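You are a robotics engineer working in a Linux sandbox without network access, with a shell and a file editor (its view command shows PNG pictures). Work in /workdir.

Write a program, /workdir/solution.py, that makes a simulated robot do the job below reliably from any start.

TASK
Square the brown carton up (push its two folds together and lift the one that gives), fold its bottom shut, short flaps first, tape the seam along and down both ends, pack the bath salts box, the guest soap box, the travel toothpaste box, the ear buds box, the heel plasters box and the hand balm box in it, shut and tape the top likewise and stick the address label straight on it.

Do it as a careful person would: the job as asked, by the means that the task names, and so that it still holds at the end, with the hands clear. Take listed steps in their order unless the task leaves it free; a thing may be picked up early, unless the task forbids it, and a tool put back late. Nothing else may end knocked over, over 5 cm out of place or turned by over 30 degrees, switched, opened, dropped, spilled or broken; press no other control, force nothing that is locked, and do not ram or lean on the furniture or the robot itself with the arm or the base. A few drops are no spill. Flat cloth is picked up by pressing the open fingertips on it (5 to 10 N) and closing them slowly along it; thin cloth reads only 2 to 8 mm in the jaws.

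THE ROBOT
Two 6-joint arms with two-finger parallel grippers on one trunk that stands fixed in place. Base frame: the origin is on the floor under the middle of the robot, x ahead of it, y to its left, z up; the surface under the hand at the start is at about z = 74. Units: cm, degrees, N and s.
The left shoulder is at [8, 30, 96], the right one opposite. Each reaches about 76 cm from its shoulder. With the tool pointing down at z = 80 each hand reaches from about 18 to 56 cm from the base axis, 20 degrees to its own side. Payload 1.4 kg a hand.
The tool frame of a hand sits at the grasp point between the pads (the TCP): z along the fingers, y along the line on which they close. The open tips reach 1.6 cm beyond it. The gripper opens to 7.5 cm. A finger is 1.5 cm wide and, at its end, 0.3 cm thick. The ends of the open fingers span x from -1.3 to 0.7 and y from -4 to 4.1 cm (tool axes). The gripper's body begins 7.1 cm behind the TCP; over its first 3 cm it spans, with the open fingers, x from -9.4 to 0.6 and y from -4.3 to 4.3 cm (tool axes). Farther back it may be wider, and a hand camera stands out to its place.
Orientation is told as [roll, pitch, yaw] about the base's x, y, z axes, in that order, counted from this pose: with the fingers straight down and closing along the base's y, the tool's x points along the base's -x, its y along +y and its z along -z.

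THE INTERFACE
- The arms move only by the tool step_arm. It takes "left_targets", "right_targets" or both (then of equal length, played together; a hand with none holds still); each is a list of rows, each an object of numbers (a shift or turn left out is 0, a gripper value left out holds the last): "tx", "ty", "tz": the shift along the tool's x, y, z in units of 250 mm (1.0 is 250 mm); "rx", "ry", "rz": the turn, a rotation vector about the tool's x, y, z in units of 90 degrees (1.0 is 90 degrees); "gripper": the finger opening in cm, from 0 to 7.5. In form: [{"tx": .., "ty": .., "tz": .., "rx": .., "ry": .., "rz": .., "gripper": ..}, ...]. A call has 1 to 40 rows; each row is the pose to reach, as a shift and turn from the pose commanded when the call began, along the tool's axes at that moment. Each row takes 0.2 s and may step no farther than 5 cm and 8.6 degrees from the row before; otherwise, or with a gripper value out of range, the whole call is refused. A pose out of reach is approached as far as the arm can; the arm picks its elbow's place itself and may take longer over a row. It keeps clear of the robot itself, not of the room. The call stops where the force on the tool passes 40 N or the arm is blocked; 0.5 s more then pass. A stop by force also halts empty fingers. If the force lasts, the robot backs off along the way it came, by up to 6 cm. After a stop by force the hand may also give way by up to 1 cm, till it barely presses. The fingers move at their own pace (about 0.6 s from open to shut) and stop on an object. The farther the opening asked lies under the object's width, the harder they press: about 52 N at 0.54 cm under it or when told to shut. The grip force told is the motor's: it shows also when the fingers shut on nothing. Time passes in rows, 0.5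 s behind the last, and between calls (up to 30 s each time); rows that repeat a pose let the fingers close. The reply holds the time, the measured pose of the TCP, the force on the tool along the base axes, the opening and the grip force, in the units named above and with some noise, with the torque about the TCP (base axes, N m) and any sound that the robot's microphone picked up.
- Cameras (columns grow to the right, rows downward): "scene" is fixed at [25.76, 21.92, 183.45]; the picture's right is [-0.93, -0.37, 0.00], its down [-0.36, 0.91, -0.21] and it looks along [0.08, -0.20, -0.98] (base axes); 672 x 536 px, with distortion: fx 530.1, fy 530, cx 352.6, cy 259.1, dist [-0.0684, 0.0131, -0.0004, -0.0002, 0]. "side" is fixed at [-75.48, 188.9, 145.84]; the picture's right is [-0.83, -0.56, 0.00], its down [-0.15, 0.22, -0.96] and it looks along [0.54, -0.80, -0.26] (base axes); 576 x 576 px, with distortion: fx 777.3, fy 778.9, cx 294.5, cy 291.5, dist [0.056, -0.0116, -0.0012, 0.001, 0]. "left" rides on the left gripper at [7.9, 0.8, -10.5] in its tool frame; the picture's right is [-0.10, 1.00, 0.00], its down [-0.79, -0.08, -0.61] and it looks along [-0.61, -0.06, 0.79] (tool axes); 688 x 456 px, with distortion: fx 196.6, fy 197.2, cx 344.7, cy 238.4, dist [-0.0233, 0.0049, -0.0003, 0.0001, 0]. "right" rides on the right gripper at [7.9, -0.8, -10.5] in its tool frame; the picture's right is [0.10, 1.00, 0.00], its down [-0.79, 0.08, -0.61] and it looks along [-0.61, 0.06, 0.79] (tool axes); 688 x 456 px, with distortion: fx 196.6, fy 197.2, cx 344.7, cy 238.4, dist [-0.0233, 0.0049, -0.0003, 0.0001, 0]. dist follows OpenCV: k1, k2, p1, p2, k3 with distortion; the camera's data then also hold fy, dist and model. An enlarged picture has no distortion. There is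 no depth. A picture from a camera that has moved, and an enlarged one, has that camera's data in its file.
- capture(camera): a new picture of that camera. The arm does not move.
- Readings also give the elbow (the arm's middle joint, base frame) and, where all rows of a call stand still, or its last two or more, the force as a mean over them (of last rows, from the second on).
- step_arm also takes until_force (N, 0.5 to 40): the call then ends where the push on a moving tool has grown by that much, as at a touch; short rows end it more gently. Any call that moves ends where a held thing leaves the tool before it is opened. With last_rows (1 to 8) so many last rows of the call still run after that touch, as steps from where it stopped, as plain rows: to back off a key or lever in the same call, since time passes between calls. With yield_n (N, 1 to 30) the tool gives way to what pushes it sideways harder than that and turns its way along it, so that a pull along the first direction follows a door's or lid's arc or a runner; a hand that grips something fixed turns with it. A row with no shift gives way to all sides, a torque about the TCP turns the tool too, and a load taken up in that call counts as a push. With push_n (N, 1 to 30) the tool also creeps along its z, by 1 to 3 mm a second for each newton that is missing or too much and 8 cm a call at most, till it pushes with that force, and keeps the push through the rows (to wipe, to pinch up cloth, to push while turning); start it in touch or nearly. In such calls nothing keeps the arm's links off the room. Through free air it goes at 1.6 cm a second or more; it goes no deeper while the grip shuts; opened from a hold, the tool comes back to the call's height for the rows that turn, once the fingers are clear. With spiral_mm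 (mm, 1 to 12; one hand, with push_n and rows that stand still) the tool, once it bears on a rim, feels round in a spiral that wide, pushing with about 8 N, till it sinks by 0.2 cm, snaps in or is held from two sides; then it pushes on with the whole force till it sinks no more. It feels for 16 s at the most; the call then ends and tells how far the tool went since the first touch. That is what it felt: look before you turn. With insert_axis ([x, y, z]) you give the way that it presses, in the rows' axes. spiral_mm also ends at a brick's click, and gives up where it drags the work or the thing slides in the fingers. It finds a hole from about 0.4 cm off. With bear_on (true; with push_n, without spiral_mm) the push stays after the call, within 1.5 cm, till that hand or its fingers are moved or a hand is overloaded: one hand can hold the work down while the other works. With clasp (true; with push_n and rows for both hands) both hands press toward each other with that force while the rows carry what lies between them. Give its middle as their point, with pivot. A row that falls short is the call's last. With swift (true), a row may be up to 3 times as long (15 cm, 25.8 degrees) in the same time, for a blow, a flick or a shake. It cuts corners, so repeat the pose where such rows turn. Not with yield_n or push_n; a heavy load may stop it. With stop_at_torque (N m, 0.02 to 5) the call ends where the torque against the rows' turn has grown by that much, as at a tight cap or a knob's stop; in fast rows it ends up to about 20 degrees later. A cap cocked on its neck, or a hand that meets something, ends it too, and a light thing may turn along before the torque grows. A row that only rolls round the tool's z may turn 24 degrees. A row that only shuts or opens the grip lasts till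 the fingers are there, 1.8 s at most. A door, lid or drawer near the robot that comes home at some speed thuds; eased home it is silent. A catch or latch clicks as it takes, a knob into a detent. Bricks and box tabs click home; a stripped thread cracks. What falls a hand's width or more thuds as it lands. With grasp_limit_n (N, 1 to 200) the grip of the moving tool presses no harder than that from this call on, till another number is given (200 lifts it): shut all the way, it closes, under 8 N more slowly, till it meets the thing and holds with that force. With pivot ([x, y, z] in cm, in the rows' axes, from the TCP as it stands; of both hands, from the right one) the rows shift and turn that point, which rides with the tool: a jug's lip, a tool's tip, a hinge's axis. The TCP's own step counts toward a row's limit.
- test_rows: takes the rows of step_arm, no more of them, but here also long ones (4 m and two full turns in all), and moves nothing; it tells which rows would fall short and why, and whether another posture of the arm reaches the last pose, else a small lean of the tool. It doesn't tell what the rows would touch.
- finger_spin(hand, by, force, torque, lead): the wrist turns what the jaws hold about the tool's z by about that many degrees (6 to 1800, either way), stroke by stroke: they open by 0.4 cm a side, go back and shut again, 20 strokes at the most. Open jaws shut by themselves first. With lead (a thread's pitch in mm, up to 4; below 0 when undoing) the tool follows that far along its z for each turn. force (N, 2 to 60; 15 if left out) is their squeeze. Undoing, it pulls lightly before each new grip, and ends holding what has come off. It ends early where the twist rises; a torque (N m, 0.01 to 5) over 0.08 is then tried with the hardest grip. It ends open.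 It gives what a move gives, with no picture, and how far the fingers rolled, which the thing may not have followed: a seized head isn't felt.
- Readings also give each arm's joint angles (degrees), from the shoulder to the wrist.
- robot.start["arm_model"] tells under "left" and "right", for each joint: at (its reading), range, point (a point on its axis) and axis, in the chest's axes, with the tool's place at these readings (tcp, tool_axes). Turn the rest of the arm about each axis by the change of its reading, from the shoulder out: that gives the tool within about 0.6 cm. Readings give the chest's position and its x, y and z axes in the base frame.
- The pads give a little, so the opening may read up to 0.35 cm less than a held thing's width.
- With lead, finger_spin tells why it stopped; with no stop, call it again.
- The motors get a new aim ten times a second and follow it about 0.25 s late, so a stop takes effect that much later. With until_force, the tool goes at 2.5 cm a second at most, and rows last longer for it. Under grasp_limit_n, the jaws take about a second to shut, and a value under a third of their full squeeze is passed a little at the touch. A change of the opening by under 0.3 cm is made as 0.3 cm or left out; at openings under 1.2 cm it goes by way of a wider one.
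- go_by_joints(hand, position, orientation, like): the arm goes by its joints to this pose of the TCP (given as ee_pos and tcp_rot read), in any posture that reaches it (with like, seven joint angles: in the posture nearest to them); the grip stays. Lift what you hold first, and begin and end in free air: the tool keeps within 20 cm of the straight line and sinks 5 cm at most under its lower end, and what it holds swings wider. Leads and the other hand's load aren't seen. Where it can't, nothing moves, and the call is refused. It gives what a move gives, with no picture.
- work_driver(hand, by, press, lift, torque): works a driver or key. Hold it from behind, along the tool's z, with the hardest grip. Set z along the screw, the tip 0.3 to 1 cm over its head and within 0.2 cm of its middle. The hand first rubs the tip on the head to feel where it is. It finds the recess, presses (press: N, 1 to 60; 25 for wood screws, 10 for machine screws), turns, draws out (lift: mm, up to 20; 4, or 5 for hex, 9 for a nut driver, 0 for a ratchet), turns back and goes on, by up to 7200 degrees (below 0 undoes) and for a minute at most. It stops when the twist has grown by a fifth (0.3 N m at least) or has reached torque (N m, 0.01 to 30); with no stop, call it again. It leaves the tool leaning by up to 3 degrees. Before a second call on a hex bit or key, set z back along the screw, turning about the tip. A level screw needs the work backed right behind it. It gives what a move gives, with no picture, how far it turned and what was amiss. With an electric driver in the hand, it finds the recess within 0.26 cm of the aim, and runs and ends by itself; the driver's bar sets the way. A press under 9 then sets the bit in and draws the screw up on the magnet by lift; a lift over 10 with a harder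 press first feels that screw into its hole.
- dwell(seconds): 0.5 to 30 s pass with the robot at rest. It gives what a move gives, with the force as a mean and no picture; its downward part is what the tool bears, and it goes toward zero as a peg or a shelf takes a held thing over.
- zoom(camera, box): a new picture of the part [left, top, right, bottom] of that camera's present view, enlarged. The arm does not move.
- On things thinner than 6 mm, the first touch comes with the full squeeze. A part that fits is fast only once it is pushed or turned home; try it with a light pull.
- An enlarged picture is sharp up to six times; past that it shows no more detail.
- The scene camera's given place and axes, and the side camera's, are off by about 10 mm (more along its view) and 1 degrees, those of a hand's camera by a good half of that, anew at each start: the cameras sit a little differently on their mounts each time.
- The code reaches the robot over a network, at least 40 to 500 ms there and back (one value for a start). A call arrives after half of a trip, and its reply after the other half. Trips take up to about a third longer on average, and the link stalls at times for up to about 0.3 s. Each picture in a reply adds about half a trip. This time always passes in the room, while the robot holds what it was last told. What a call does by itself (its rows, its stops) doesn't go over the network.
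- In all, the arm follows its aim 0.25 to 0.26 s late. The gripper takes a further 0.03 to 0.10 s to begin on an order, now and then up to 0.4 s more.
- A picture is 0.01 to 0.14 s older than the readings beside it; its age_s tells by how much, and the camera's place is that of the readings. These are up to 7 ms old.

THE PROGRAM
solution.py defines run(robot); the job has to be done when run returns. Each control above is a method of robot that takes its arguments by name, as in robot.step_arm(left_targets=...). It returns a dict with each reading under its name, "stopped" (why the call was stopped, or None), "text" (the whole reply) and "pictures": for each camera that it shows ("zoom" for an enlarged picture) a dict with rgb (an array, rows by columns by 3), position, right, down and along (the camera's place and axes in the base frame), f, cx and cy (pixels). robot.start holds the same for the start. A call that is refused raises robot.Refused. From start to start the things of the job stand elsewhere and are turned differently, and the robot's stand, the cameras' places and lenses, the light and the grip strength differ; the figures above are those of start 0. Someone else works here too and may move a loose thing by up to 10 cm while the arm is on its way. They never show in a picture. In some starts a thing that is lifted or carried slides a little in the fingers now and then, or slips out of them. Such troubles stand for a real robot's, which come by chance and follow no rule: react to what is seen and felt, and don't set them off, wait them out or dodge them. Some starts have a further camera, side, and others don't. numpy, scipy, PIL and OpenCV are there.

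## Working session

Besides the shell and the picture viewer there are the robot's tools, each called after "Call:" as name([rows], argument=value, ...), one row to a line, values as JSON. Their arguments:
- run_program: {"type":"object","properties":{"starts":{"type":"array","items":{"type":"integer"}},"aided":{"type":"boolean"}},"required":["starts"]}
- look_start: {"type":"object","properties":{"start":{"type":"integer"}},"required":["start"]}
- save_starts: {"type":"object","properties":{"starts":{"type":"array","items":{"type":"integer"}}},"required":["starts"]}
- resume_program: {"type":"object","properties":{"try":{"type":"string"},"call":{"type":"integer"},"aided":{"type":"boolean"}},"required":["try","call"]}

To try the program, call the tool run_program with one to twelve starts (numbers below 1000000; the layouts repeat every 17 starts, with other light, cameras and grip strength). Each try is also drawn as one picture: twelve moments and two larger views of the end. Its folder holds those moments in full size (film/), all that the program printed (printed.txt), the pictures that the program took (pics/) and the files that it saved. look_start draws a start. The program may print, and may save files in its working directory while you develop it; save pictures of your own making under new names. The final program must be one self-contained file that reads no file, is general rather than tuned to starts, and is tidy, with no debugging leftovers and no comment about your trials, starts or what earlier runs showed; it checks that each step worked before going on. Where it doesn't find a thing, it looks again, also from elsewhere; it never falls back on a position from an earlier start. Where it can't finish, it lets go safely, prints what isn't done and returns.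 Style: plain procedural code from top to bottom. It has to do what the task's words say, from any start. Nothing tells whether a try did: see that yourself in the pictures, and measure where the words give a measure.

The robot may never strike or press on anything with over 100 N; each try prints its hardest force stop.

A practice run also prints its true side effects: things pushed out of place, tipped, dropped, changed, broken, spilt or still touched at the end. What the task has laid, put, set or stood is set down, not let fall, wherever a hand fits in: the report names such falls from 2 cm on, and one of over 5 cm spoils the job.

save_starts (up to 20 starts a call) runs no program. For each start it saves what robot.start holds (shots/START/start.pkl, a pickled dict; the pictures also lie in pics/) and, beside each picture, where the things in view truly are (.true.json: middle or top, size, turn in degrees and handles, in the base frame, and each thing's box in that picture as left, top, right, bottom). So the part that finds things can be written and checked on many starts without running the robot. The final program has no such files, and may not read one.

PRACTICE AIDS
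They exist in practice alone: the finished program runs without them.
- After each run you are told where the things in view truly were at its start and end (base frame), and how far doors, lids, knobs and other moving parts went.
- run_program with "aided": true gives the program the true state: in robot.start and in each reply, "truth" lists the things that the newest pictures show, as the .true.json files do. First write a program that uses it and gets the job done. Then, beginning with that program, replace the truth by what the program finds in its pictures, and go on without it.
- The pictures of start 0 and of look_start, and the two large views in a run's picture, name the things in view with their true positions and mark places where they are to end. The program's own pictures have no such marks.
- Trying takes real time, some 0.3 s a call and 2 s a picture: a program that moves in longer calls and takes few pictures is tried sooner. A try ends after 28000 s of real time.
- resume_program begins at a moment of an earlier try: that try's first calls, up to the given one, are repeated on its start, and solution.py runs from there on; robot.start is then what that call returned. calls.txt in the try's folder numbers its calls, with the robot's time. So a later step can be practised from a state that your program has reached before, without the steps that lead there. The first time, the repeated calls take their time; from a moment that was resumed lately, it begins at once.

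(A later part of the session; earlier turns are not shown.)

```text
truly, parts that move: brown carton back bottom flap turns from 90 (shut) to 0 (open) degrees: 0 at the start, -11.6 to 90.3 on the way, 90 at the end; brown carton right bottom flap turns from 90 (shut) to 0 (open) degrees: -0 at the start, -0 to 148.5 on the way, 89.7 at the end; brown carton back wall turns from 90 (shut) to 0 (open) degrees: 178 at the start, 45.4 to 178 on the way, 91.9 at the end; brown carton front bottom flap turns from 90 (shut) to 0 (open) degrees: 0 at the start, -0.7 to 90.3 on the way, 90 at the end; brown carton right wall turns from 90 (shut) to 0 (open) degrees: 2 at the start, 2 to 134.6 on the way, 88.1 at the end; brown carton left bottom flap turns from 90 (shut) to 0 (open) degrees: 0 at the start, -0.7 to 144.6 on the way, 89.7 at the end; brown carton left wall turns from 90 (shut) to 0 (open) degrees: 2 at the start, 2 to 134.6 on the way, 88.1 at the end; brown carton left top flap turns from 90 (shut) to 0 (open) degrees: 0 at the start, 0 to 138.7 on the way, 90 at the end
149 square the carton up Trouble: a place is out of reach
ALL DONE

start 149: the program ran to its end; ended at 2539 s after 1044 calls; force stops 0; side effects: none; picture: runs/132_start149/film.png
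truly, at the start (base frame, cm): brown carton middle [39.3, -1.3, 74.2], turned -77.0 degrees; bath salts box middle [36.5, 36.9, 76.0], turned -139.0 degrees; brown carton inside top [34.9, -2.3, 81.8], turned -77.0 degrees; guest soap box middle [45.5, 24.9, 75.5], turned 130.0 degrees; travel toothpaste box middle [65.3, 3.5, 75.4], turned -91.0 degrees; ear buds box middle [66.1, -13.7, 75.9], turned -32.0 degrees; heel plasters box middle [52.5, 38.8, 75.2], turned 90.0 degrees; hand balm box middle [47.6, -33.8, 76.0], turned -98.0 degrees; address label middle [66.6, 25.9, 81.5], turned -119.0 degrees; brown carton front bottom flap middle [30.6, -3.4, 74.2], turned to 0.0 degrees (shut 90.0, open 0.0); brown carton left bottom flap middle [30.2, 0.2, 74.8], turned to 0.0 degrees (shut 90.0, open 0.0); brown carton back bottom flap middle [34.1, -17.9, 75.1], turned to 0.0 degrees (shut 90.0, open 0.0); brown carton left wall middle [38.5, 2.1, 74.8], turned to 2.0 degrees (shut 90.0, open 0.0); brown carton back wall middle [42.7, -15.9, 75.1], turned to 178.0 degrees (shut 90.0, open 0.0); brown carton front top flap middle [47.9, 0.7, 74.2], turned to 0.0 degrees (shut 90.0, open 0.0); brown carton left top flap middle [46.7, 4.1, 74.8], turned to 0.0 degrees (shut 90.0, open 0.0)
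truly, at the end (base frame, cm): brown carton middle [52.4, -1.3, 79.2], turned -27.0 degrees; bath salts box middle [49.1, -4.7, 76.6], turned -29.0 degrees; brown carton inside top [48.9, -8.1, 74.8], turned -27.0 degrees; guest soap box middle [54.2, -13.0, 76.2], turned 147.0 degrees; travel toothpaste box middle [43.3, -8.7, 76.1], turned 148.0 degrees; ear buds box middle [49.6, -6.1, 80.4], turned 58.0 degrees; heel plasters box middle [57.1, -7.9, 75.9], turned -29.0 degrees; hand balm box middle [46.7, -12.4, 79.6], turned 153.0 degrees; address label middle [50.3, -4.7, 84.5], turned -117.0 degrees; brown carton back wall middle [45.8, -15.2, 79.2], turned to 91.8 degrees (shut 90.0, open 0.0); brown carton back top flap middle [47.6, -11.8, 84.3], turned to 90.3 degrees (shut 90.0, open 0.0); red tape gun middle [52.9, -50.6, 76.9], turned 15.0 degrees; brown carton right top flap middle [55.6, -11.7, 83.9], turned to 90.0 degrees (shut 90.0, open 0.0); brown carton left top flap middle [42.6, -4.8, 83.9], turned to 90.0 degrees (shut 90.0, open 0.0); brown carton back bottom flap middle [47.6, -11.8, 74.2], turned to 90.0 degrees (shut 90.0, open 0.0); brown carton front top flap middle [50.7, -4.7, 84.3], turned to 90.3 degrees (shut 90.0, open 0.0)
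truly, parts that move: brown carton front bottom flap turns from 90 (shut) to 0 (open) degrees: 0 at the start, -1.5 to 90.4 on the way, 90 at the end; brown carton left bottom flap turns from 90 (shut) to 0 (open) degrees: 0 at the start, -0.2 to 152.4 on the way, 89.7 at the end; brown carton back bottom flap turns from 90 (shut) to 0 (open) degrees: 0 at the start, -11.5 to 90.4 on the way, 90 at the end; brown carton left wall turns from 90 (shut) to 0 (open) degrees: 2 at the start, 2 to 133.7 on the way, 88.2 at the end; brown carton back wall turns from 90 (shut) to 0 (open) degrees: 178 at the start, 46.3 to 178 on the way, 91.8 at the end; brown carton front top flap turns from 90 (shut) to 0 (open) degrees: 0 at the start, -2 to 90.4 on the way, 90.3 at the end; brown carton left top flap turns from 90 (shut) to 0 (open) degrees: 0 at the start, 0 to 131.1 on the way, 90 at the end; brown carton back top flap turns from 90 (shut) to 0 (open) degrees: 0 at the start, -3.3 to 90.3 on the way, 90.3 at the end
829 tape the top Trouble: a move was stopped
904 tape the top Trouble: the tape does not cover the seam
ALL DONE

start 106: the program ran to its end; ended at 2399 s after 935 calls; force stops 0; side effects: none; picture: runs/132_start106/film.png
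truly, at the start (base frame, cm): brown carton middle [41.7, 0.3, 74.2], turned -63.0 degrees; bath salts box middle [36.9, 39.8, 76.0], turned -112.0 degrees; brown carton inside top [37.7, -1.7, 81.8], turned -63.0 degrees; guest soap box middle [38.3, 29.3, 75.5], turned 3.0 degrees; travel toothpaste box middle [63.6, 15.8, 75.4], turned 111.0 degrees; ear buds box middle [60.9, -27.8, 75.9], turned -164.0 degrees; heel plasters box middle [52.5, 19.9, 75.2], turned 0.0 degrees; hand balm box middle [34.5, -29.7, 76.0], turned -136.0 degrees; address label middle [60.7, 33.7, 81.5], turned -106.0 degrees; brown carton left bottom flap middle [32.5, -0.3, 74.8], turned to 0.0 degrees (shut 90.0, open 0.0); brown carton front bottom flap middle [33.7, -3.7, 74.2], turned to 0.0 degrees (shut 90.0, open 0.0); brown carton left top flap middle [47.7, 7.3, 74.8], turned to 0.0 degrees (shut 90.0, open 0.0); brown carton left wall middle [40.1, 3.5, 74.8], turned to 2.0 degrees (shut 90.0, open 0.0); brown carton back bottom flap middle [40.5, -17.1, 75.1], turned to 0.0 degrees (shut 90.0, open 0.0); brown carton front top flap middle [49.6, 4.3, 74.2], turned to 0.0 degrees (shut 90.0, open 0.0); brown carton right bottom flap middle [42.4, -20.0, 74.4], turned to -0.0 degrees (shut 90.0, open 0.0)
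truly, at the end (base frame, cm): brown carton middle [53.6, 7.7, 79.2], turned -40.0 degrees; bath salts box middle [49.9, 4.6, 76.6], turned -39.0 degrees; brown carton inside top [48.6, 1.8, 74.8], turned -40.0 degrees; guest soap box middle [51.4, -4.2, 76.2], turned -44.0 degrees; travel toothpaste box middle [42.9, 2.4, 76.1], turned -37.0 degrees; ear buds box middle [49.9, 3.7, 80.4], turned -131.0 degrees; heel plasters box middle [56.7, 0.0, 75.9], turned -39.0 degrees; hand balm box middle [45.4, -1.3, 79.6], turned 143.0 degrees; address label middle [51.0, 4.5, 84.5], turned -130.0 degrees; red tape gun middle [50.0, -44.4, 76.9], turned -1.0 degrees; brown carton left top flap middle [43.3, 6.5, 83.9], turned to 90.0 degrees (shut 90.0, open 0.0); brown carton left wall middle [40.3, 8.8, 79.2], turned to 87.6 degrees (shut 90.0, open 0.0); label feeder middle [63.2, 33.0, 77.7], turned -106.0 degrees; brown carton back wall middle [44.1, -4.5, 79.2], turned to 92.4 degrees (shut 90.0, open 0.0); brown carton front top flap middle [51.1, 4.8, 84.3], turned to 90.3 degrees (shut 90.0, open 0.0); brown carton back top flap middle [46.6, -1.5, 84.3], turned to 90.1 degrees (shut 90.0, open 0.0)
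truly, parts that move: brown carton left bottom flap turns from 90 (shut) to 0 (open) degrees: 0 at the start, 0 to 153 on the way, 89.7 at the end; brown carton front bottom flap turns from 90 (shut) to 0 (open) degrees: 0 at the start, -1.2 to 90.4 on the way, 90 at the end; brown carton left top flap turns from 90 (shut) to 0 (open) degrees: 0 at the start, 0 to 143.7 on the way, 90 at the end; brown carton left wall turns from 90 (shut) to 0 (open) degrees: 2 at the start, 2 to 135 on the way, 87.6 at the end; brown carton back bottom flap turns from 90 (shut) to 0 (open) degrees: 0 at the start, -10.4 to 90.4 on the way, 90 at the end; brown carton front top flap turns from 90 (shut) to 0 (open) degrees: 0 at the start, -0.8 to 90.3 on the way, 90.3 at the end; brown carton right bottom flap turns from 90 (shut) to 0 (open) degrees: -0 at the start, -0.1 to 150.9 on the way, 89.7 at the end; brown carton back wall turns from 90 (shut) to 0 (open) degrees: 178 at the start, 45 to 178 on the way, 92.4 at the end
ALL DONE

start 208: the program ran to its end; ended at 2376 s after 965 calls; force stops 0; side effects: none; picture: runs/132_start208/film.png
truly, at the start (base frame, cm): brown carton middle [41.7, 0.3, 74.2], turned -63.0 degrees; bath salts box middle [36.9, 39.8, 76.0], turned -112.0 degrees; brown carton inside top [37.7, -1.7, 81.8], turned -63.0 degrees; guest soap box middle [38.3, 29.3, 75.5], turned 3.0 degrees; travel toothpaste box middle [63.6, 15.8, 75.4], turned 111.0 degrees; ear buds box middle [60.9, -27.8, 75.9], turned -164.0 degrees; heel plasters box middle [52.5, 19.9, 75.2], turned 0.0 degrees; hand balm box middle [34.5, -29.7, 76.0], turned -136.0 degrees; address label middle [60.7, 33.7, 81.5], turned -106.0 degrees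; brown carton left wall middle [40.1, 3.5, 74.8], turned to 2.0 degrees (shut 90.0, open 0.0); brown carton left bottom flap middle [32.5, -0.3, 74.8], turned to 0.0 degrees (shut 90.0, open 0.0); brown carton left top flap middle [47.7, 7.3, 74.8], turned to 0.0 degrees (shut 90.0, open 0.0); brown carton front bottom flap middle [33.7, -3.7, 74.2], turned to 0.0 degrees (shut 90.0, open 0.0); brown carton front top flap middle [49.6, 4.3, 74.2], turned to 0.0 degrees (shut 90.0, open 0.0); brown carton back bottom flap middle [40.5, -17.1, 75.1], turned to 0.0 degrees (shut 90.0, open 0.0); brown carton back wall middle [48.4, -13.1, 75.1], turned to 178.0 degrees (shut 90.0, open 0.0)
truly, at the end (base frame, cm): brown carton middle [52.0, 6.8, 79.2], turned -23.0 degrees; bath salts box middle [49.5, 3.1, 76.6], turned -22.0 degrees; brown carton inside top [49.0, -0.2, 74.8], turned -23.0 degrees; guest soap box middle [54.2, -5.0, 76.2], turned -23.0 degrees; travel toothpaste box middle [43.6, -1.2, 76.1], turned -21.0 degrees; ear buds box middle [49.8, 2.0, 80.4], turned -113.0 degrees; heel plasters box middle [57.3, 0.4, 75.9], turned -22.0 degrees; hand balm box middle [47.0, -4.2, 79.6], turned 157.0 degrees; address label middle [50.5, 3.0, 84.5], turned -113.0 degrees; red tape gun middle [50.1, -44.3, 76.9], turned 0.0 degrees; label feeder middle [63.2, 33.0, 77.7], turned -106.0 degrees; brown carton back wall middle [46.5, -7.5, 79.2], turned to 92.4 degrees (shut 90.0, open 0.0); brown carton back top flap middle [48.0, -4.0, 84.3], turned to 90.1 degrees (shut 90.0, open 0.0); brown carton left top flap middle [42.6, 2.7, 83.9], turned to 90.0 degrees (shut 90.0, open 0.0); brown carton left wall middle [39.0, 4.1, 79.2], turned to 87.6 degrees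 (shut 90.0, open 0.0); brown carton front top flap middle [50.5, 3.3, 84.3], turned to 90.3 degrees (shut 90.0, open 0.0)
truly, parts that move: brown carton left wall turns from 90 (shut) to 0 (open) degrees: 2 at the start, 2 to 135 on the way, 87.6 at the end; brown carton left bottom flap turns from 90 (shut) to 0 (open) degrees: 0 at the start, 0 to 144.8 on the way, 89.7 at the end; brown carton left top flap turns from 90 (shut) to 0 (open) degrees: 0 at the start, 0 to 146.3 on the way, 90 at the end; brown carton front bottom flap turns from 90 (shut) to 0 (open) degrees: 0 at the start, -1.3 to 90.3 on the way, 90 at the end; brown carton front top flap turns from 90 (shut) to 0 (open) degrees: 0 at the start, -1.9 to 90.3 on the way, 90.3 at the end; brown carton back bottom flap turns from 90 (shut) to 0 (open) degrees: 0 at the start, -11.5 to 90.3 on the way, 90 at the end; brown carton back wall turns from 90 (shut) to 0 (open) degrees: 178 at the start, 45 to 178 on the way, 92.4 at the end; brown carton back top flap turns from 90 (shut) to 0 (open) degrees: 0 at the start, -3.6 to 90.3 on the way, 90.1 at the end
ALL DONE

start 135: the program ran to its end; ended at 2350 s after 915 calls; force stops 0; side effects: none; picture: runs/132_start135/film.png
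truly, at the start (base frame, cm): brown carton middle [36.6, 10.4, 74.2], turned -105.0 degrees; bath salts box middle [34.6, 58.5, 76.0], turned 52.0 degrees; brown carton inside top [32.3, 11.6, 81.8], turned -105.0 degrees; guest soap box middle [25.4, 31.3, 75.5], turned -176.0 degrees; travel toothpaste box middle [51.7, 30.1, 75.4], turned -143.0 degrees; ear buds box middle [52.4, -9.7, 75.9], turned -122.0 degrees; heel plasters box middle [28.2, 44.5, 75.2], turned -124.0 degrees; hand balm box middle [24.6, -22.5, 76.0], turned 33.0 degrees; address label middle [44.9, 44.3, 81.5], turned -85.0 degrees; brown carton back bottom flap middle [24.1, -1.7, 75.1], turned to 0.0 degrees (shut 90.0, open 0.0); brown carton back wall middle [32.7, -4.0, 75.1], turned to 178.0 degrees (shut 90.0, open 0.0); brown carton front bottom flap middle [28.0, 12.8, 74.2], turned to 0.0 degrees (shut 90.0, open 0.0); brown carton back top flap middle [41.2, -6.3, 75.1], turned to 0.0 degrees (shut 90.0, open 0.0); brown carton left bottom flap middle [29.3, 16.0, 74.8], turned to 0.0 degrees (shut 90.0, open 0.0); brown carton left wall middle [37.5, 13.8, 74.8], turned to 2.0 degrees (shut 90.0, open 0.0); brown carton front top flap middle [45.1, 8.1, 74.2], turned to 0.0 degrees (shut 90.0, open 0.0)
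truly, at the end (base frame, cm): brown carton middle [51.2, -6.5, 79.2], turned -32.0 degrees; bath salts box middle [47.6, -9.9, 76.6], turned 145.0 degrees; brown carton inside top [47.2, -13.0, 74.8], turned -32.0 degrees; guest soap box middle [51.8, -18.7, 76.2], turned 143.0 degrees; travel toothpaste box middle [41.5, -13.7, 76.1], turned -31.0 degrees; ear buds box middle [48.2, -11.4, 80.4], turned -123.0 degrees; heel plasters box middle [55.3, -13.7, 75.9], turned 148.0 degrees; hand balm box middle [44.3, -17.2, 79.6], turned -31.0 degrees; address label middle [49.3, -9.9, 84.5], turned -122.0 degrees; red tape gun middle [42.8, -36.4, 76.9], turned 8.0 degrees; label feeder middle [47.5, 44.5, 77.7], turned -85.0 degrees; brown carton back top flap middle [45.5, -16.6, 84.3], turned to 90.3 degrees (shut 90.0, open 0.0); brown carton back wall middle [43.5, -19.8, 79.2], turned to 91.9 degrees (shut 90.0, open 0.0); brown carton right top flap middle [53.6, -17.1, 83.9], turned to 90.0 degrees (shut 90.0, open 0.0); brown carton left top flap middle [41.1, -9.2, 83.9], turned to 90.0 degrees (shut 90.0, open 0.0); brown carton front top flap middle [49.2, -9.8, 84.3], turned to 90.3 degrees (shut 90.0, open 0.0)
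truly, parts that move: brown carton back bottom flap turns from 90 (shut) to 0 (open) degrees: 0 at the start, -12.1 to 90.4 on the way, 90 at the end; brown carton back wall turns from 90 (shut) to 0 (open) degrees: 178 at the start, 45 to 178 on the way, 91.9 at the end; brown carton front bottom flap turns from 90 (shut) to 0 (open) degrees: 0 at the start, -1.4 to 90.3 on the way, 90 at the end; brown carton back top flap turns from 90 (shut) to 0 (open) degrees: 0 at the start, -4 to 90.3 on the way, 90.3 at the end; brown carton left bottom flap turns from 90 (shut) to 0 (open) degrees: 0 at the start, 0 to 149.1 on the way, 89.7 at the end; brown carton left wall turns from 90 (shut) to 0 (open) degrees: 2 at the start, 2 to 135 on the way, 88.1 at the end; brown carton front top flap turns from 90 (shut) to 0 (open) degrees: 0 at the start, -0.6 to 90.3 on the way, 90.3 at the end; brown carton left top flap turns from 90 (shut) to 0 (open) degrees: 0 at the start, 0 to 131.2 on the way, 90 at the end
513 pack the travel toothpaste box Trouble: the travel toothpaste box has moved
ALL DONE

start 150: the program ran to its end; ended at 2241 s after 986 calls; force stops 0; side effects: none; picture: runs/132_start150/film.png
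truly, at the start (base frame, cm): brown carton middle [47.3, 5.4, 74.2], turned -97.0 degrees; bath salts box middle [37.7, 39.7, 76.0], turned -99.0 degrees; brown carton inside top [42.8, 5.9, 81.8], turned -97.0 degrees; guest soap box middle [46.0, 24.3, 75.5], turned -84.0 degrees; travel toothpaste box middle [71.0, 6.9, 75.4], turned -80.0 degrees; ear buds box middle [68.3, -11.0, 75.9], turned -83.0 degrees; heel plasters box middle [52.8, 37.1, 75.2], turned -124.0 degrees; hand balm box middle [39.4, -26.5, 76.0], turned -43.0 degrees; address label middle [71.3, 28.5, 81.5], turned -103.0 degrees; brown carton back bottom flap middle [36.6, -8.4, 75.1], turned to 0.0 degrees (shut 90.0, open 0.0); brown carton right bottom flap middle [36.6, -11.9, 74.4], turned to -0.0 degrees (shut 90.0, open 0.0); brown carton front bottom flap middle [38.4, 6.5, 74.2], turned to 0.0 degrees (shut 90.0, open 0.0); brown carton back wall middle [45.5, -9.5, 75.1], turned to 178.0 degrees (shut 90.0, open 0.0); brown carton left bottom flap middle [39.3, 9.9, 74.8], turned to 0.0 degrees (shut 90.0, open 0.0); brown carton left wall middle [47.7, 8.9, 74.8], turned to 2.0 degrees (shut 90.0, open 0.0); brown carton back top flap middle [54.3, -10.5, 75.1], turned to 0.0 degrees (shut 90.0, open 0.0)
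truly, at the end (base frame, cm): brown carton middle [52.3, -0.9, 79.2], turned -27.0 degrees; bath salts box middle [48.9, -4.4, 76.6], turned -31.0 degrees; brown carton inside top [48.8, -7.7, 74.8], turned -27.0 degrees; guest soap box middle [53.5, -12.9, 76.2], turned 146.0 degrees; travel toothpaste box middle [43.1, -8.6, 76.1], turned 153.0 degrees; ear buds box middle [49.5, -5.6, 80.4], turned -122.0 degrees; heel plasters box middle [56.9, -7.6, 75.9], turned 152.0 degrees; hand balm box middle [46.4, -11.3, 79.6], turned 154.0 degrees; address label middle [50.4, -4.3, 84.5], turned -118.0 degrees; brown carton back wall middle [45.7, -14.7, 79.2], turned to 91.9 degrees (shut 90.0, open 0.0); brown carton back top flap middle [47.4, -11.3, 84.3], turned to 90.3 degrees (shut 90.0, open 0.0); red tape gun middle [53.9, -47.9, 76.9], turned -4.0 degrees; brown carton right top flap middle [55.5, -11.3, 83.9], turned to 90.0 degrees (shut 90.0, open 0.0); brown carton left top flap middle [42.5, -4.3, 83.9], turned to 90.0 degrees (shut 90.0, open 0.0); brown carton back bottom flap middle [47.4, -11.3, 74.2], turned to 90.0 degrees (shut 90.0, open 0.0); brown carton front top flap middle [50.5, -4.2, 84.3], turned to 90.3 degrees (shut 90.0, open 0.0)
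truly, parts that move: brown carton back bottom flap turns from 90 (shut) to 0 (open) degrees: 0 at the start, -11.8 to 90.4 on the way, 90 at the end; brown carton right bottom flap turns from 90 (shut) to 0 (open) degrees: -0 at the start, -0 to 151 on the way, 89.7 at the end; brown carton front bottom flap turns from 90 (shut) to 0 (open) degrees: 0 at the start, -1.1 to 90.4 on the way, 90 at the end; brown carton back wall turns from 90 (shut) to 0 (open) degrees: 178 at the start, 48.2 to 178 on the way, 91.9 at the end; brown carton left bottom flap turns from 90 (shut) to 0 (open) degrees: 0 at the start, -0.4 to 151.1 on the way, 89.7 at the end; brown carton left wall turns from 90 (shut) to 0 (open) degrees: 2 at the start, 2 to 131.8 on the way, 88.1 at the end; brown carton back top flap turns from 90 (shut) to 0 (open) degrees: 0 at the start, -3.6 to 90.3 on the way, 90.3 at the end; brown carton left top flap turns from 90 (shut) to 0 (open) degrees: 0 at the start, 0 to 131.2 on the way, 90 at the end
544 pack the heel plasters box Trouble: the heel plasters box has moved
ALL DONE

start 209: the program ran to its end; ended at 2589 s after 1045 calls; force stops 0; side effects: none; picture: runs/132_start209/film.png
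truly, at the start (base frame, cm): bath salts box middle [52.3, 31.6, 76.0], turned -140.0 degrees; brown carton inside top [45.8, 3.5, 81.8], turned -90.0 degrees; guest soap box middle [43.6, 20.6, 75.5], turned 149.0 degrees; travel toothpaste box middle [70.2, 3.2, 75.4], turned -93.0 degrees; ear buds box middle [60.4, -30.4, 75.9], turned 28.0 degrees; heel plasters box middle [54.5, 46.1, 75.2], turned -149.0 degrees; hand balm box middle [46.7, -31.2, 76.0], turned -75.0 degrees; address label middle [69.8, 25.5, 81.5], turned -74.0 degrees; brown carton left bottom flap middle [41.8, 7.0, 74.8], turned to 0.0 degrees (shut 90.0, open 0.0); brown carton front bottom flap middle [41.4, 3.5, 74.2], turned to 0.0 degrees (shut 90.0, open 0.0); brown carton left wall middle [50.3, 7.0, 74.8], turned to 2.0 degrees (shut 90.0, open 0.0); brown carton back bottom flap middle [41.3, -11.5, 75.1], turned to 0.0 degrees (shut 90.0, open 0.0); brown carton right bottom flap middle [41.7, -15.0, 74.4], turned to -0.0 degrees (shut 90.0, open 0.0); brown carton left top flap middle [58.8, 7.0, 74.8], turned to 0.0 degrees (shut 90.0, open 0.0); brown carton front top flap middle [59.1, 3.5, 74.2], turned to 0.0 degrees (shut 90.0, open 0.0); brown carton back wall middle [50.2, -11.5, 75.1], turned to 178.0 degrees (shut 90.0, open 0.0)
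truly, at the end (base frame, cm): brown carton middle [52.1, -1.0, 79.2], turned -28.0 degrees; bath salts box middle [48.9, -4.6, 76.6], turned -29.0 degrees; brown carton inside top [48.5, -7.7, 74.8], turned -28.0 degrees; guest soap box middle [53.4, -13.4, 76.2], turned 147.0 degrees; travel toothpaste box middle [43.3, -8.9, 76.2], turned 155.0 degrees; ear buds box middle [49.4, -5.9, 80.4], turned 59.0 degrees; heel plasters box middle [56.7, -7.9, 75.9], turned 153.0 degrees; hand balm box middle [46.2, -12.0, 79.3], turned -27.0 degrees; address label middle [50.2, -4.4, 84.5], turned -118.0 degrees; red tape gun middle [50.5, -45.5, 76.9], turned 6.0 degrees; brown carton back wall middle [45.4, -14.8, 79.2], turned to 91.9 degrees (shut 90.0, open 0.0); brown carton back top flap middle [47.2, -11.4, 84.3], turned to 90.2 degrees (shut 90.0, open 0.0); brown carton right top flap middle [55.2, -11.4, 83.9], turned to 90.0 degrees (shut 90.0, open 0.0); brown carton left top flap middle [42.3, -4.3, 83.9], turned to 90.0 degrees (shut 90.0, open 0.0); brown carton back bottom flap middle [47.2, -11.4, 74.2], turned to 90.0 degrees (shut 90.0, open 0.0); brown carton front top flap middle [50.3, -4.3, 84.3], turned to 90.3 degrees (shut 90.0, open 0.0)
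truly, parts that move: brown carton left bottom flap turns from 90 (shut) to 0 (open) degrees: 0 at the start, 0 to 143.2 on the way, 89.7 at the end; brown carton front bottom flap turns from 90 (shut) to 0 (open) degrees: 0 at the start, -1 to 90.3 on the way, 90 at the end; brown carton left wall turns from 90 (shut) to 0 (open) degrees: 2 at the start, 2 to 134.4 on the way, 88.1 at the end; brown carton back bottom flap turns from 90 (shut) to 0 (open) degrees: 0 at the start, -11.2 to 90.3 on the way, 90 at the end; brown carton right bottom flap turns from 90 (shut) to 0 (open) degrees: -0 at the start, -0 to 147.4 on the way, 89.7 at the end; brown carton left top flap turns from 90 (shut) to 0 (open) degrees: 0 at the start, 0 to 131.2 on the way, 90 at the end; brown carton front top flap turns from 90 (shut) to 0 (open) degrees: 0 at the start, -0.8 to 90.3 on the way, 90.3 at the end; brown carton back wall turns from 90 (shut) to 0 (open) degrees: 178 at the start, 45.6 to 178 on the way, 91.9 at the end
576 pack the travel toothpaste box Trouble: a move was stopped
673 pack the bath salts box Trouble: a move was stopped
675 pack the bath salts box Trouble: a move was stopped
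793 fold the short top flaps Trouble: a move was stopped
ALL DONE

start 137: the program ran to its end; ended at 3054 s after 1177 calls; force stops 1, the hardest at 40 N; side effects: none; picture: runs/132_start137/film.png
truly, at the start (base frame, cm): brown carton middle [48.7, 7.1, 74.2], turned -86.0 degrees; bath salts box middle [40.3, 48.9, 76.0], turned -84.0 degrees; brown carton inside top [44.2, 6.7, 81.8], turned -86.0 degrees; guest soap box middle [49.9, 40.6, 75.5], turned 144.0 degrees; travel toothpaste box middle [69.3, 14.7, 75.4], turned -65.0 degrees; ear buds box middle [69.6, -2.4, 75.9], turned -159.0 degrees; heel plasters box middle [45.1, 27.2, 75.2], turned 50.0 degrees; hand balm box middle [56.5, -26.3, 76.0], turned 57.0 degrees; address label middle [61.7, 40.8, 81.5], turned -101.0 degrees; brown carton back bottom flap middle [40.9, -8.5, 75.1], turned to 0.0 degrees (shut 90.0, open 0.0); brown carton right bottom flap middle [41.5, -12.0, 74.4], turned to -0.0 degrees (shut 90.0, open 0.0); brown carton back wall middle [49.7, -7.9, 75.1], turned to 178.0 degrees (shut 90.0, open 0.0); brown carton front bottom flap middle [39.8, 6.4, 74.2], turned to 0.0 degrees (shut 90.0, open 0.0); brown carton left bottom flap middle [40.0, 10.0, 74.8], turned to 0.0 degrees (shut 90.0, open 0.0); brown carton left wall middle [48.4, 10.6, 74.8], turned to 2.0 degrees (shut 90.0, open 0.0); brown carton back top flap middle [58.6, -7.3, 75.1], turned to 0.0 degrees (shut 90.0, open 0.0)
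truly, at the end (base frame, cm): brown carton middle [49.8, -18.5, 79.2], turned -68.0 degrees; bath salts box middle [46.7, -17.9, 77.2], turned -62.0 degrees; brown carton inside top [42.7, -21.4, 74.8], turned -68.0 degrees; guest soap box middle [44.5, -27.6, 76.2], turned 103.0 degrees; travel toothpaste box middle [40.9, -16.9, 76.1], turned 110.0 degrees; ear buds box middle [44.1, -20.2, 81.2], turned -153.0 degrees; heel plasters box middle [49.5, -26.0, 75.9], turned -76.0 degrees; hand balm box middle [38.2, -22.3, 77.9], turned 112.0 degrees; address label middle [61.7, 40.8, 81.5], turned -101.0 degrees; red tape gun middle [43.1, -52.5, 76.9], turned 54.0 degrees; brown carton back top flap middle [33.4, -24.9, 87.4], turned to -37.1 degrees (shut 90.0, open 0.0)
truly, parts that move: brown carton back bottom flap turns from 90 (shut) to 0 (open) degrees: 0 at the start, -11.6 to 90.4 on the way, 89.8 at the end; brown carton right bottom flap turns from 90 (shut) to 0 (open) degrees: -0 at the start, -0 to 148.2 on the way, 89.7 at the end; brown carton back wall turns from 90 (shut) to 0 (open) degrees: 178 at the start, 45.3 to 178 on the way, 89.6 at the end; brown carton front bottom flap turns from 90 (shut) to 0 (open) degrees: 0 at the start, -1 to 90.4 on the way, 89.8 at the end; brown carton left bottom flap turns from 90 (shut) to 0 (open) degrees: 0 at the start, 0 to 154.1 on the way, 89.7 at the end; brown carton left wall turns from 90 (shut) to 0 (open) degrees: 2 at the start, 2 to 134.7 on the way, 90.4 at the end; brown carton back top flap turns from 90 (shut) to 0 (open) degrees: 0 at the start, -65.6 to 18.6 on the way, -37.1 at the end; brown carton left top flap turns from 90 (shut) to 0 (open) degrees: 0 at the start, 0 to 120.2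 on the way, 72.2 at the end
498 pack the heel plasters box Trouble: the heel plasters box has moved
822 fold the long top flaps Trouble: a move was stopped
893 fold the long top flaps Trouble: the long flaps stand too far open
1002 fold the long top flaps Trouble: the carton is not to be made out
1037 fold the long top flaps Trouble: the long flaps stand too far open
1151 fold the long top flaps Trouble: the long flaps stand too far open
GAVE UP fold the long top flaps

start 138: the program ran to its end; ended at 2421 s after 1045 calls; force stops 0; side effects: none; picture: runs/132_start138/film.png
truly, at the start (base frame, cm): brown carton middle [49.2, -9.2, 74.2], turned -91.0 degrees; bath salts box middle [39.9, 29.5, 76.0], turned -13.0 degrees; brown carton inside top [44.8, -9.1, 81.8], turned -91.0 degrees; guest soap box middle [36.9, 13.5, 75.5], turned 115.0 degrees; travel toothpaste box middle [67.2, 0.0, 75.4], turned -96.0 degrees; ear buds box middle [66.8, -37.4, 75.9], turned 73.0 degrees; heel plasters box middle [55.6, 15.0, 75.2], turned -94.0 degrees; hand balm box middle [42.9, -38.8, 76.0], turned 71.0 degrees; address label middle [64.7, 18.4, 81.5], turned -80.0 degrees; brown carton back bottom flap middle [40.1, -24.0, 75.1], turned to 0.0 degrees (shut 90.0, open 0.0); brown carton right bottom flap middle [40.5, -27.6, 74.4], turned to -0.0 degrees (shut 90.0, open 0.0); brown carton front bottom flap middle [40.3, -9.1, 74.2], turned to 0.0 degrees (shut 90.0, open 0.0); brown carton back wall middle [49.0, -24.2, 75.1], turned to 178.0 degrees (shut 90.0, open 0.0); brown carton right wall middle [49.0, -27.7, 74.4], turned to 2.0 degrees (shut 90.0, open 0.0); brown carton left bottom flap middle [40.8, -5.6, 74.8],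 turned to 0.0 degrees (shut 90.0, open 0.0); brown carton left wall middle [49.3, -5.7, 74.8], turned to 2.0 degrees (shut 90.0, open 0.0)
truly, at the end (base frame, cm): brown carton middle [43.5, -0.2, 79.2], turned -44.0 degrees; bath salts box middle [39.0, -2.8, 76.6], turned 132.0 degrees; brown carton inside top [38.2, -5.6, 74.8], turned -44.0 degrees; guest soap box middle [41.9, -11.8, 76.2], turned 133.0 degrees; travel toothpaste box middle [32.3, -4.8, 76.2], turned -43.0 degrees; ear buds box middle [39.9, -4.8, 80.4], turned 43.0 degrees; heel plasters box middle [46.0, -7.8, 75.9], turned -45.0 degrees; hand balm box middle [33.9, -8.3, 79.3], turned 137.0 degrees; address label middle [40.9, -3.0, 84.5], turned -135.0 degrees; brown carton right top flap middle [43.5, -11.1, 83.9], turned to 90.0 degrees (shut 90.0, open 0.0); brown carton back top flap middle [35.8, -8.7, 84.3], turned to 90.3 degrees (shut 90.0, open 0.0); brown carton right wall middle [46.3, -13.6, 79.2], turned to 88.1 degrees (shut 90.0, open 0.0); brown carton back wall middle [33.1, -11.5, 79.2], turned to 91.9 degrees (shut 90.0, open 0.0); red tape gun middle [49.6, -55.9, 76.9], turned -20.0 degrees; brown carton right bottom flap middle [43.5, -11.1, 74.5], turned to 89.7 degrees (shut 90.0, open 0.0); brown carton front top flap middle [40.9, -2.9, 84.3], turned to 90.3 degrees (shut 90.0, open 0.0)
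truly, parts that move: brown carton back bottom flap turns from 90 (shut) to 0 (open) degrees: 0 at the start, -12 to 90.4 on the way, 90 at the end; brown carton right bottom flap turns from 90 (shut) to 0 (open) degrees: -0 at the start, -0 to 149.4 on the way, 89.7 at the end; brown carton front bottom flap turns from 90 (shut) to 0 (open) degrees: 0 at the start, -1.1 to 90.4 on the way, 90 at the end; brown carton back wall turns from 90 (shut) to 0 (open) degrees: 178 at the start, 45.3 to 178 on the way, 91.9 at the end; brown carton right wall turns from 90 (shut) to 0 (open) degrees: 2 at the start, 2 to 134.7 on the way, 88.1 at the end; brown carton left bottom flap turns from 90 (shut) to 0 (open) degrees: 0 at the start, 0 to 152.3 on the way, 89.7 at the end; brown carton left wall turns from 90 (shut) to 0 (open) degrees: 2 at the start, 2 to 134.7 on the way, 88.1 at the end; brown carton left top flap turns from 90 (shut) to 0 (open) degrees: 0 at the start, 0 to 131.1 on the way, 90 at the end
549 pack the heel plasters box Trouble: the heel plasters box has moved
ALL DONE

start 139: the program ran to its end; ended at 2345 s after 953 calls; force stops 0; side effects: none; picture: runs/132_start139/film.png
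truly, at the start (base frame, cm): brown carton middle [43.6, 1.1, 74.2], turned -86.0 degrees; bath salts box middle [46.0, 23.7, 76.0], turned 5.0 degrees; brown carton inside top [39.2, 0.8, 81.8], turned -86.0 degrees; guest soap box middle [47.3, 33.7, 75.5], turned 4.0 degrees; travel toothpaste box middle [63.1, 9.1, 75.4], turned -94.0 degrees; ear buds box middle [66.1, -11.2, 75.9], turned 135.0 degrees; heel plasters box middle [33.7, 30.7, 75.2], turned 24.0 degrees; hand balm box middle [33.7, -32.5, 76.0], turned 17.0 degrees; address label middle [58.7, 35.6, 81.5], turned -112.0 degrees; brown carton back bottom flap middle [35.7, -14.4, 75.1], turned to 0.0 degrees (shut 90.0, open 0.0); brown carton right bottom flap middle [36.4, -17.9, 74.4], turned to -0.0 degrees (shut 90.0, open 0.0); brown carton left bottom flap middle [34.9, 4.1, 74.8], turned to 0.0 degrees (shut 90.0, open 0.0); brown carton front bottom flap middle [34.8, 0.6, 74.2], turned to 0.0 degrees (shut 90.0, open 0.0); brown carton back wall middle [44.6, -13.8, 75.1], turned to 178.0 degrees (shut 90.0, open 0.0); brown carton left wall middle [43.4, 4.6, 74.8], turned to 2.0 degrees (shut 90.0, open 0.0); brown carton right wall middle [44.8, -17.4, 74.4], turned to 2.0 degrees (shut 90.0, open 0.0)
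truly, at the end (base frame, cm): brown carton middle [52.0, -2.1, 79.2], turned -29.0 degrees; bath salts box middle [48.5, -5.6, 76.6], turned 148.0 degrees; brown carton inside top [48.2, -8.8, 74.8], turned -29.0 degrees; guest soap box middle [53.0, -14.2, 76.2], turned -35.0 degrees; travel toothpaste box middle [42.6, -9.1, 76.1], turned 148.0 degrees; ear buds box middle [48.9, -7.0, 80.4], turned -123.0 degrees; heel plasters box middle [56.2, -9.0, 75.9], turned -32.0 degrees; hand balm box middle [45.6, -13.0, 79.6], turned 151.0 degrees; address label middle [49.9, -5.7, 84.5], turned -120.0 degrees; brown carton back wall middle [44.8, -15.7, 79.2], turned to 92.0 degrees (shut 90.0, open 0.0); brown carton back top flap middle [46.7, -12.4, 84.3], turned to 90.3 degrees (shut 90.0, open 0.0); red tape gun middle [57.0, -36.4, 76.9], turned 7.0 degrees; label feeder middle [61.1, 34.6, 77.7], turned -112.0 degrees; brown carton right top flap middle [54.8, -12.6, 83.9], turned to 90.0 degrees (shut 90.0, open 0.0); brown carton left top flap middle [42.0, -5.2, 83.9], turned to 90.0 degrees (shut 90.0, open 0.0); brown carton back bottom flap middle [46.7, -12.4, 74.2], turned to 90.0 degrees (shut 90.0, open 0.0)
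truly, parts that move: brown carton back bottom flap turns from 90 (shut) to 0 (open) degrees: 0 at the start, -11.8 to 90.4 on the way, 90 at the end; brown carton right bottom flap turns from 90 (shut) to 0 (open) degrees: -0 at the start, -0 to 150.2 on the way, 89.7 at the end; brown carton left bottom flap turns from 90 (shut) to 0 (open) degrees: 0 at the start, 0 to 151.9 on the way, 89.7 at the end; brown carton front bottom flap turns from 90 (shut) to 0 (open) degrees: 0 at the start, -1.5 to 90.4 on the way, 90 at the end; brown carton back wall turns from 90 (shut) to 0 (open) degrees: 178 at the start, 45.3 to 178 on the way, 92 at the end; brown carton left wall turns from 90 (shut) to 0 (open) degrees: 2 at the start, 2 to 134.7 on the way, 88 at the end; brown carton right wall turns from 90 (shut) to 0 (open) degrees: 2 at the start, 2 to 134.7 on the way, 88 at the end; brown carton left top flap turns from 90 (shut) to 0 (open) degrees: 0 at the start, 0 to 132.2 on the way, 90 at the end
528 pack the travel toothpaste box Trouble: a move was stopped
ALL DONE
```

```bash
cd /workdir; grep -n "checkpoint 13" runs/132_start205/log.txt; awk '/checkpoint 13/,0' runs/132_start205/log.txt | cut -c1-260 | head -50; grep -n "aside\|bath" runs/132_start205/log.txt | head -20 | cut -c1-250
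```

```text
215:DONE pack the guest soap box cpu 5 == checkpoint 13 at call 635 t=1468.6
DONE pack the guest soap box cpu 5 == checkpoint 13 at call 635 t=1468.6
638 faces bath salts box [5.3 3.2 3.5 1.2 5.8 2.9] [8.8 5.2 4. ]
641 SEEN bath  23.1,-6.7,74 moved 23.8
641 TROUBLE Trouble('no hand reaches the bath salts box') @ pack_box:2729 > require:190  th=87.4 ft=1 rb=90 [50.1, -10.7, 79.2] -64.0 90
Trouble: no hand reaches the bath salts box
647 TRACK true [ 43.4 -14.4  79.2] hd -64 up [-0.  0.  1.] th 87 ft=1 rb=90 | prior (-0.1,-0.1,-0.0) hd 0.0 sh 0  | seen (-0.1,-0.1,-0.0) hd 0.1 sh 0  0.84
650 faces bath salts box [5.2 3.6 2.7 4.3 5.2 5.7] [8.8 5.2 4. ]
653 SEEN bath  23.4,-6.8,71 moved 0.3
653 TROUBLE Trouble('no hand reaches the bath salts box') @ pack_box:2729 > require:190  th=87.4 ft=1 rb=90 [50.1, -10.7, 79.2] -64.0 90
Trouble: no hand reaches the bath salts box
659 TRACK true [ 43.4 -14.4  79.2] hd -64 up [-0.  0.  1.] th 87 ft=1 rb=90 | prior (-0.1,-0.1,-0.0) hd 0.1 sh 0  | seen (-0.1,-0.1,-0.0) hd 0.0 sh 0  0.85
662 faces bath salts box [5.2 4.7 2.  4.6 4.9 5.7] [8.8 5.2 4. ]
665 SEEN bath  22.3,-6.5,70 moved 1.1
665 shift bath salts box left [-0.5 -1. ] (hd -14 lean 54 q [-17.  28.  23.]) (hd -40 lean 54 q [-53.   8.   5.]) [40.  7. 76.]
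669 seen from left 4.0 [ 3.5 -0.4  0.2] 3.9
671 faces bath salts box [4.2 3.9 4.2 1.3 5.7 4.9] [8.8 5.2 4. ]
677 SEEN bath  0.0,-0.0,-1 moved 23.2
677 TROUBLE Trouble('the bath salts box has moved') @ pack_box:2730 > shift_box:2633 > take_box:2540 > seen_from:1393 > stayed:1375 > require:190  th=87.4 ft=1 rb=90 [50.1, -10.7, 79.2] -64.0 90
Trouble: the bath salts box has moved
683 TRACK true [ 43.4 -14.4  79.2] hd -64 up [-0.  0.  1.] th 87 ft=1 rb=90 | prior (-0.1,-0.1,-0.0) hd 0.0 sh 0  | seen (-0.1,-0.1,-0.0) hd 0.1 sh 1  0.73
687 faces bath salts box [4.2 3.  3.5 2.3 6.3 2.6] [8.8 5.2 4. ]
690 SEEN bath  26.5,-4.8,73 moved 26.9
690 TROUBLE Trouble('no hand reaches the bath salts box') @ pack_box:2729 > require:190  th=87.4 ft=1 rb=90 [50.1, -10.7, 79.2] -64.0 90
Trouble: no hand reaches the bath salts box
696 TRACK true [ 43.4 -14.4  79.2] hd -64 up [-0.  0.  1.] th 87 ft=1 rb=90 | prior (-0.1,-0.1,-0.0) hd 0.1 sh 1  | seen (-0.1,-0.1,-0.0) hd 0.1 sh 1  0.73
699 faces bath salts box [2.  2.2 6.4 3.3 4.6 3.9] [8.8 5.2 4. ]
702 SEEN bath  22.5,-6.5,72 moved 4.3
704 faces bath salts box [4.4 3.1 3.1 4.3 5.  4.4] [8.8 5.2 4. ]
707 SEEN bath  22.5,-6.5,73 moved 0.0
707 shift bath salts box left [-1.6 -1.4] (hd -11 lean 54 q [-20.  24.  19.]) (hd -40 lean 54 q [-53.   8.   5.]) [40.  7. 76.]
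711 seen from left 0.0 [ 2.2 -1.   0.7] 3.0
713 faces bath salts box [3.8 3.8 2.3 2.2 4.9 4.9] [8.8 5.2 4. ]
719 SEEN bath  -0.1,-0.0,0 moved 23.5
719 TROUBLE Trouble('the bath salts box has moved') @ pack_box:2730 > shift_box:2633 > take_box:2540 > seen_from:1393 > stayed:1375 > require:190  th=87.4 ft=1 rb=90 [50.1, -10.7, 79.2] -64.0 90
Trouble: the bath salts box has moved
725 TRACK true [ 43.4 -14.4  79.2] hd -64 up [-0.  0.  1.] th 87 ft=1 rb=90 | prior (-0.1,-0.1,-0.0) hd 0.1 sh 1  | seen (-0.2,-0.1,-0.0) hd 0.1 sh 0  0.75
== checkpoint end at call 726 t=1536.2
2:bath  0.2,-0.1,-1|carto 0.0,-0.3,-0|ear b 0.1,-0.2,-0|guest 0.2,-0.1,-0|gun 0.1,-0.3,1|hand  0.0,-0.3,-2|heel  0.1,-0.2,0|label -0.4,-2.4,2|trave 0.1,-0.1,0
13:86 aside heel plasters box 12 15
20:104 aside hand balm box 12 7
27:122 aside ear buds box 12 10
216:638 faces bath salts box [5.3 3.2 3.5 1.2 5.8 2.9] [8.8 5.2 4. ]
217:641 SEEN bath  23.1,-6.7,74 moved 23.8
218:641 TROUBLE Trouble('no hand reaches the bath salts box') @ pack_box:2729 > require:190  th=87.4 ft=1 rb=90 [50.1, -10.7, 79.2] -64.0 90
219:Trouble: no hand reaches the bath salts box
221:650 faces bath salts box [5.2 3.6 2.7 4.3 5.2 5.7] [8.8 5.2 4. ]
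222:653 SEEN bath  23.4,-6.8,71 moved 0.3
223:653 TROUBLE Trouble('no hand reaches the bath salts box') @ pack_box:2729 > require:190  th=87.4 ft=1 rb=90 [50.1, -10.7, 79.2] -64.0 90
224:Trouble: no hand reaches the bath salts box
226:662 faces bath salts box [5.2 4.7 2.  4.6 4.9 5.7] [8.8 5.2 4. ]
227:665 SEEN bath  22.3,-6.5,70 moved 1.1
228:665 shift bath salts box left [-0.5 -1. ] (hd -14 lean 54 q [-17.  28.  23.]) (hd -40 lean 54 q [-53.   8.   5.]) [40.  7. 76.]
230:671 faces bath salts box [4.2 3.9 4.2 1.3 5.7 4.9] [8.8 5.2 4. ]
231:677 SEEN bath  0.0,-0.0,-1 moved 23.2
232:677 TROUBLE Trouble('the bath salts box has moved') @ pack_box:2730 > shift_box:2633 > take_box:2540 > seen_from:1393 > stayed:1375 > require:190  th=87.4 ft=1 rb=90 [50.1, -10.7, 79.2] -64.0 90
233:Trouble: the bath salts box has moved
235:687 faces bath salts box [4.2 3.  3.5 2.3 6.3 2.6] [8.8 5.2 4. ]
```

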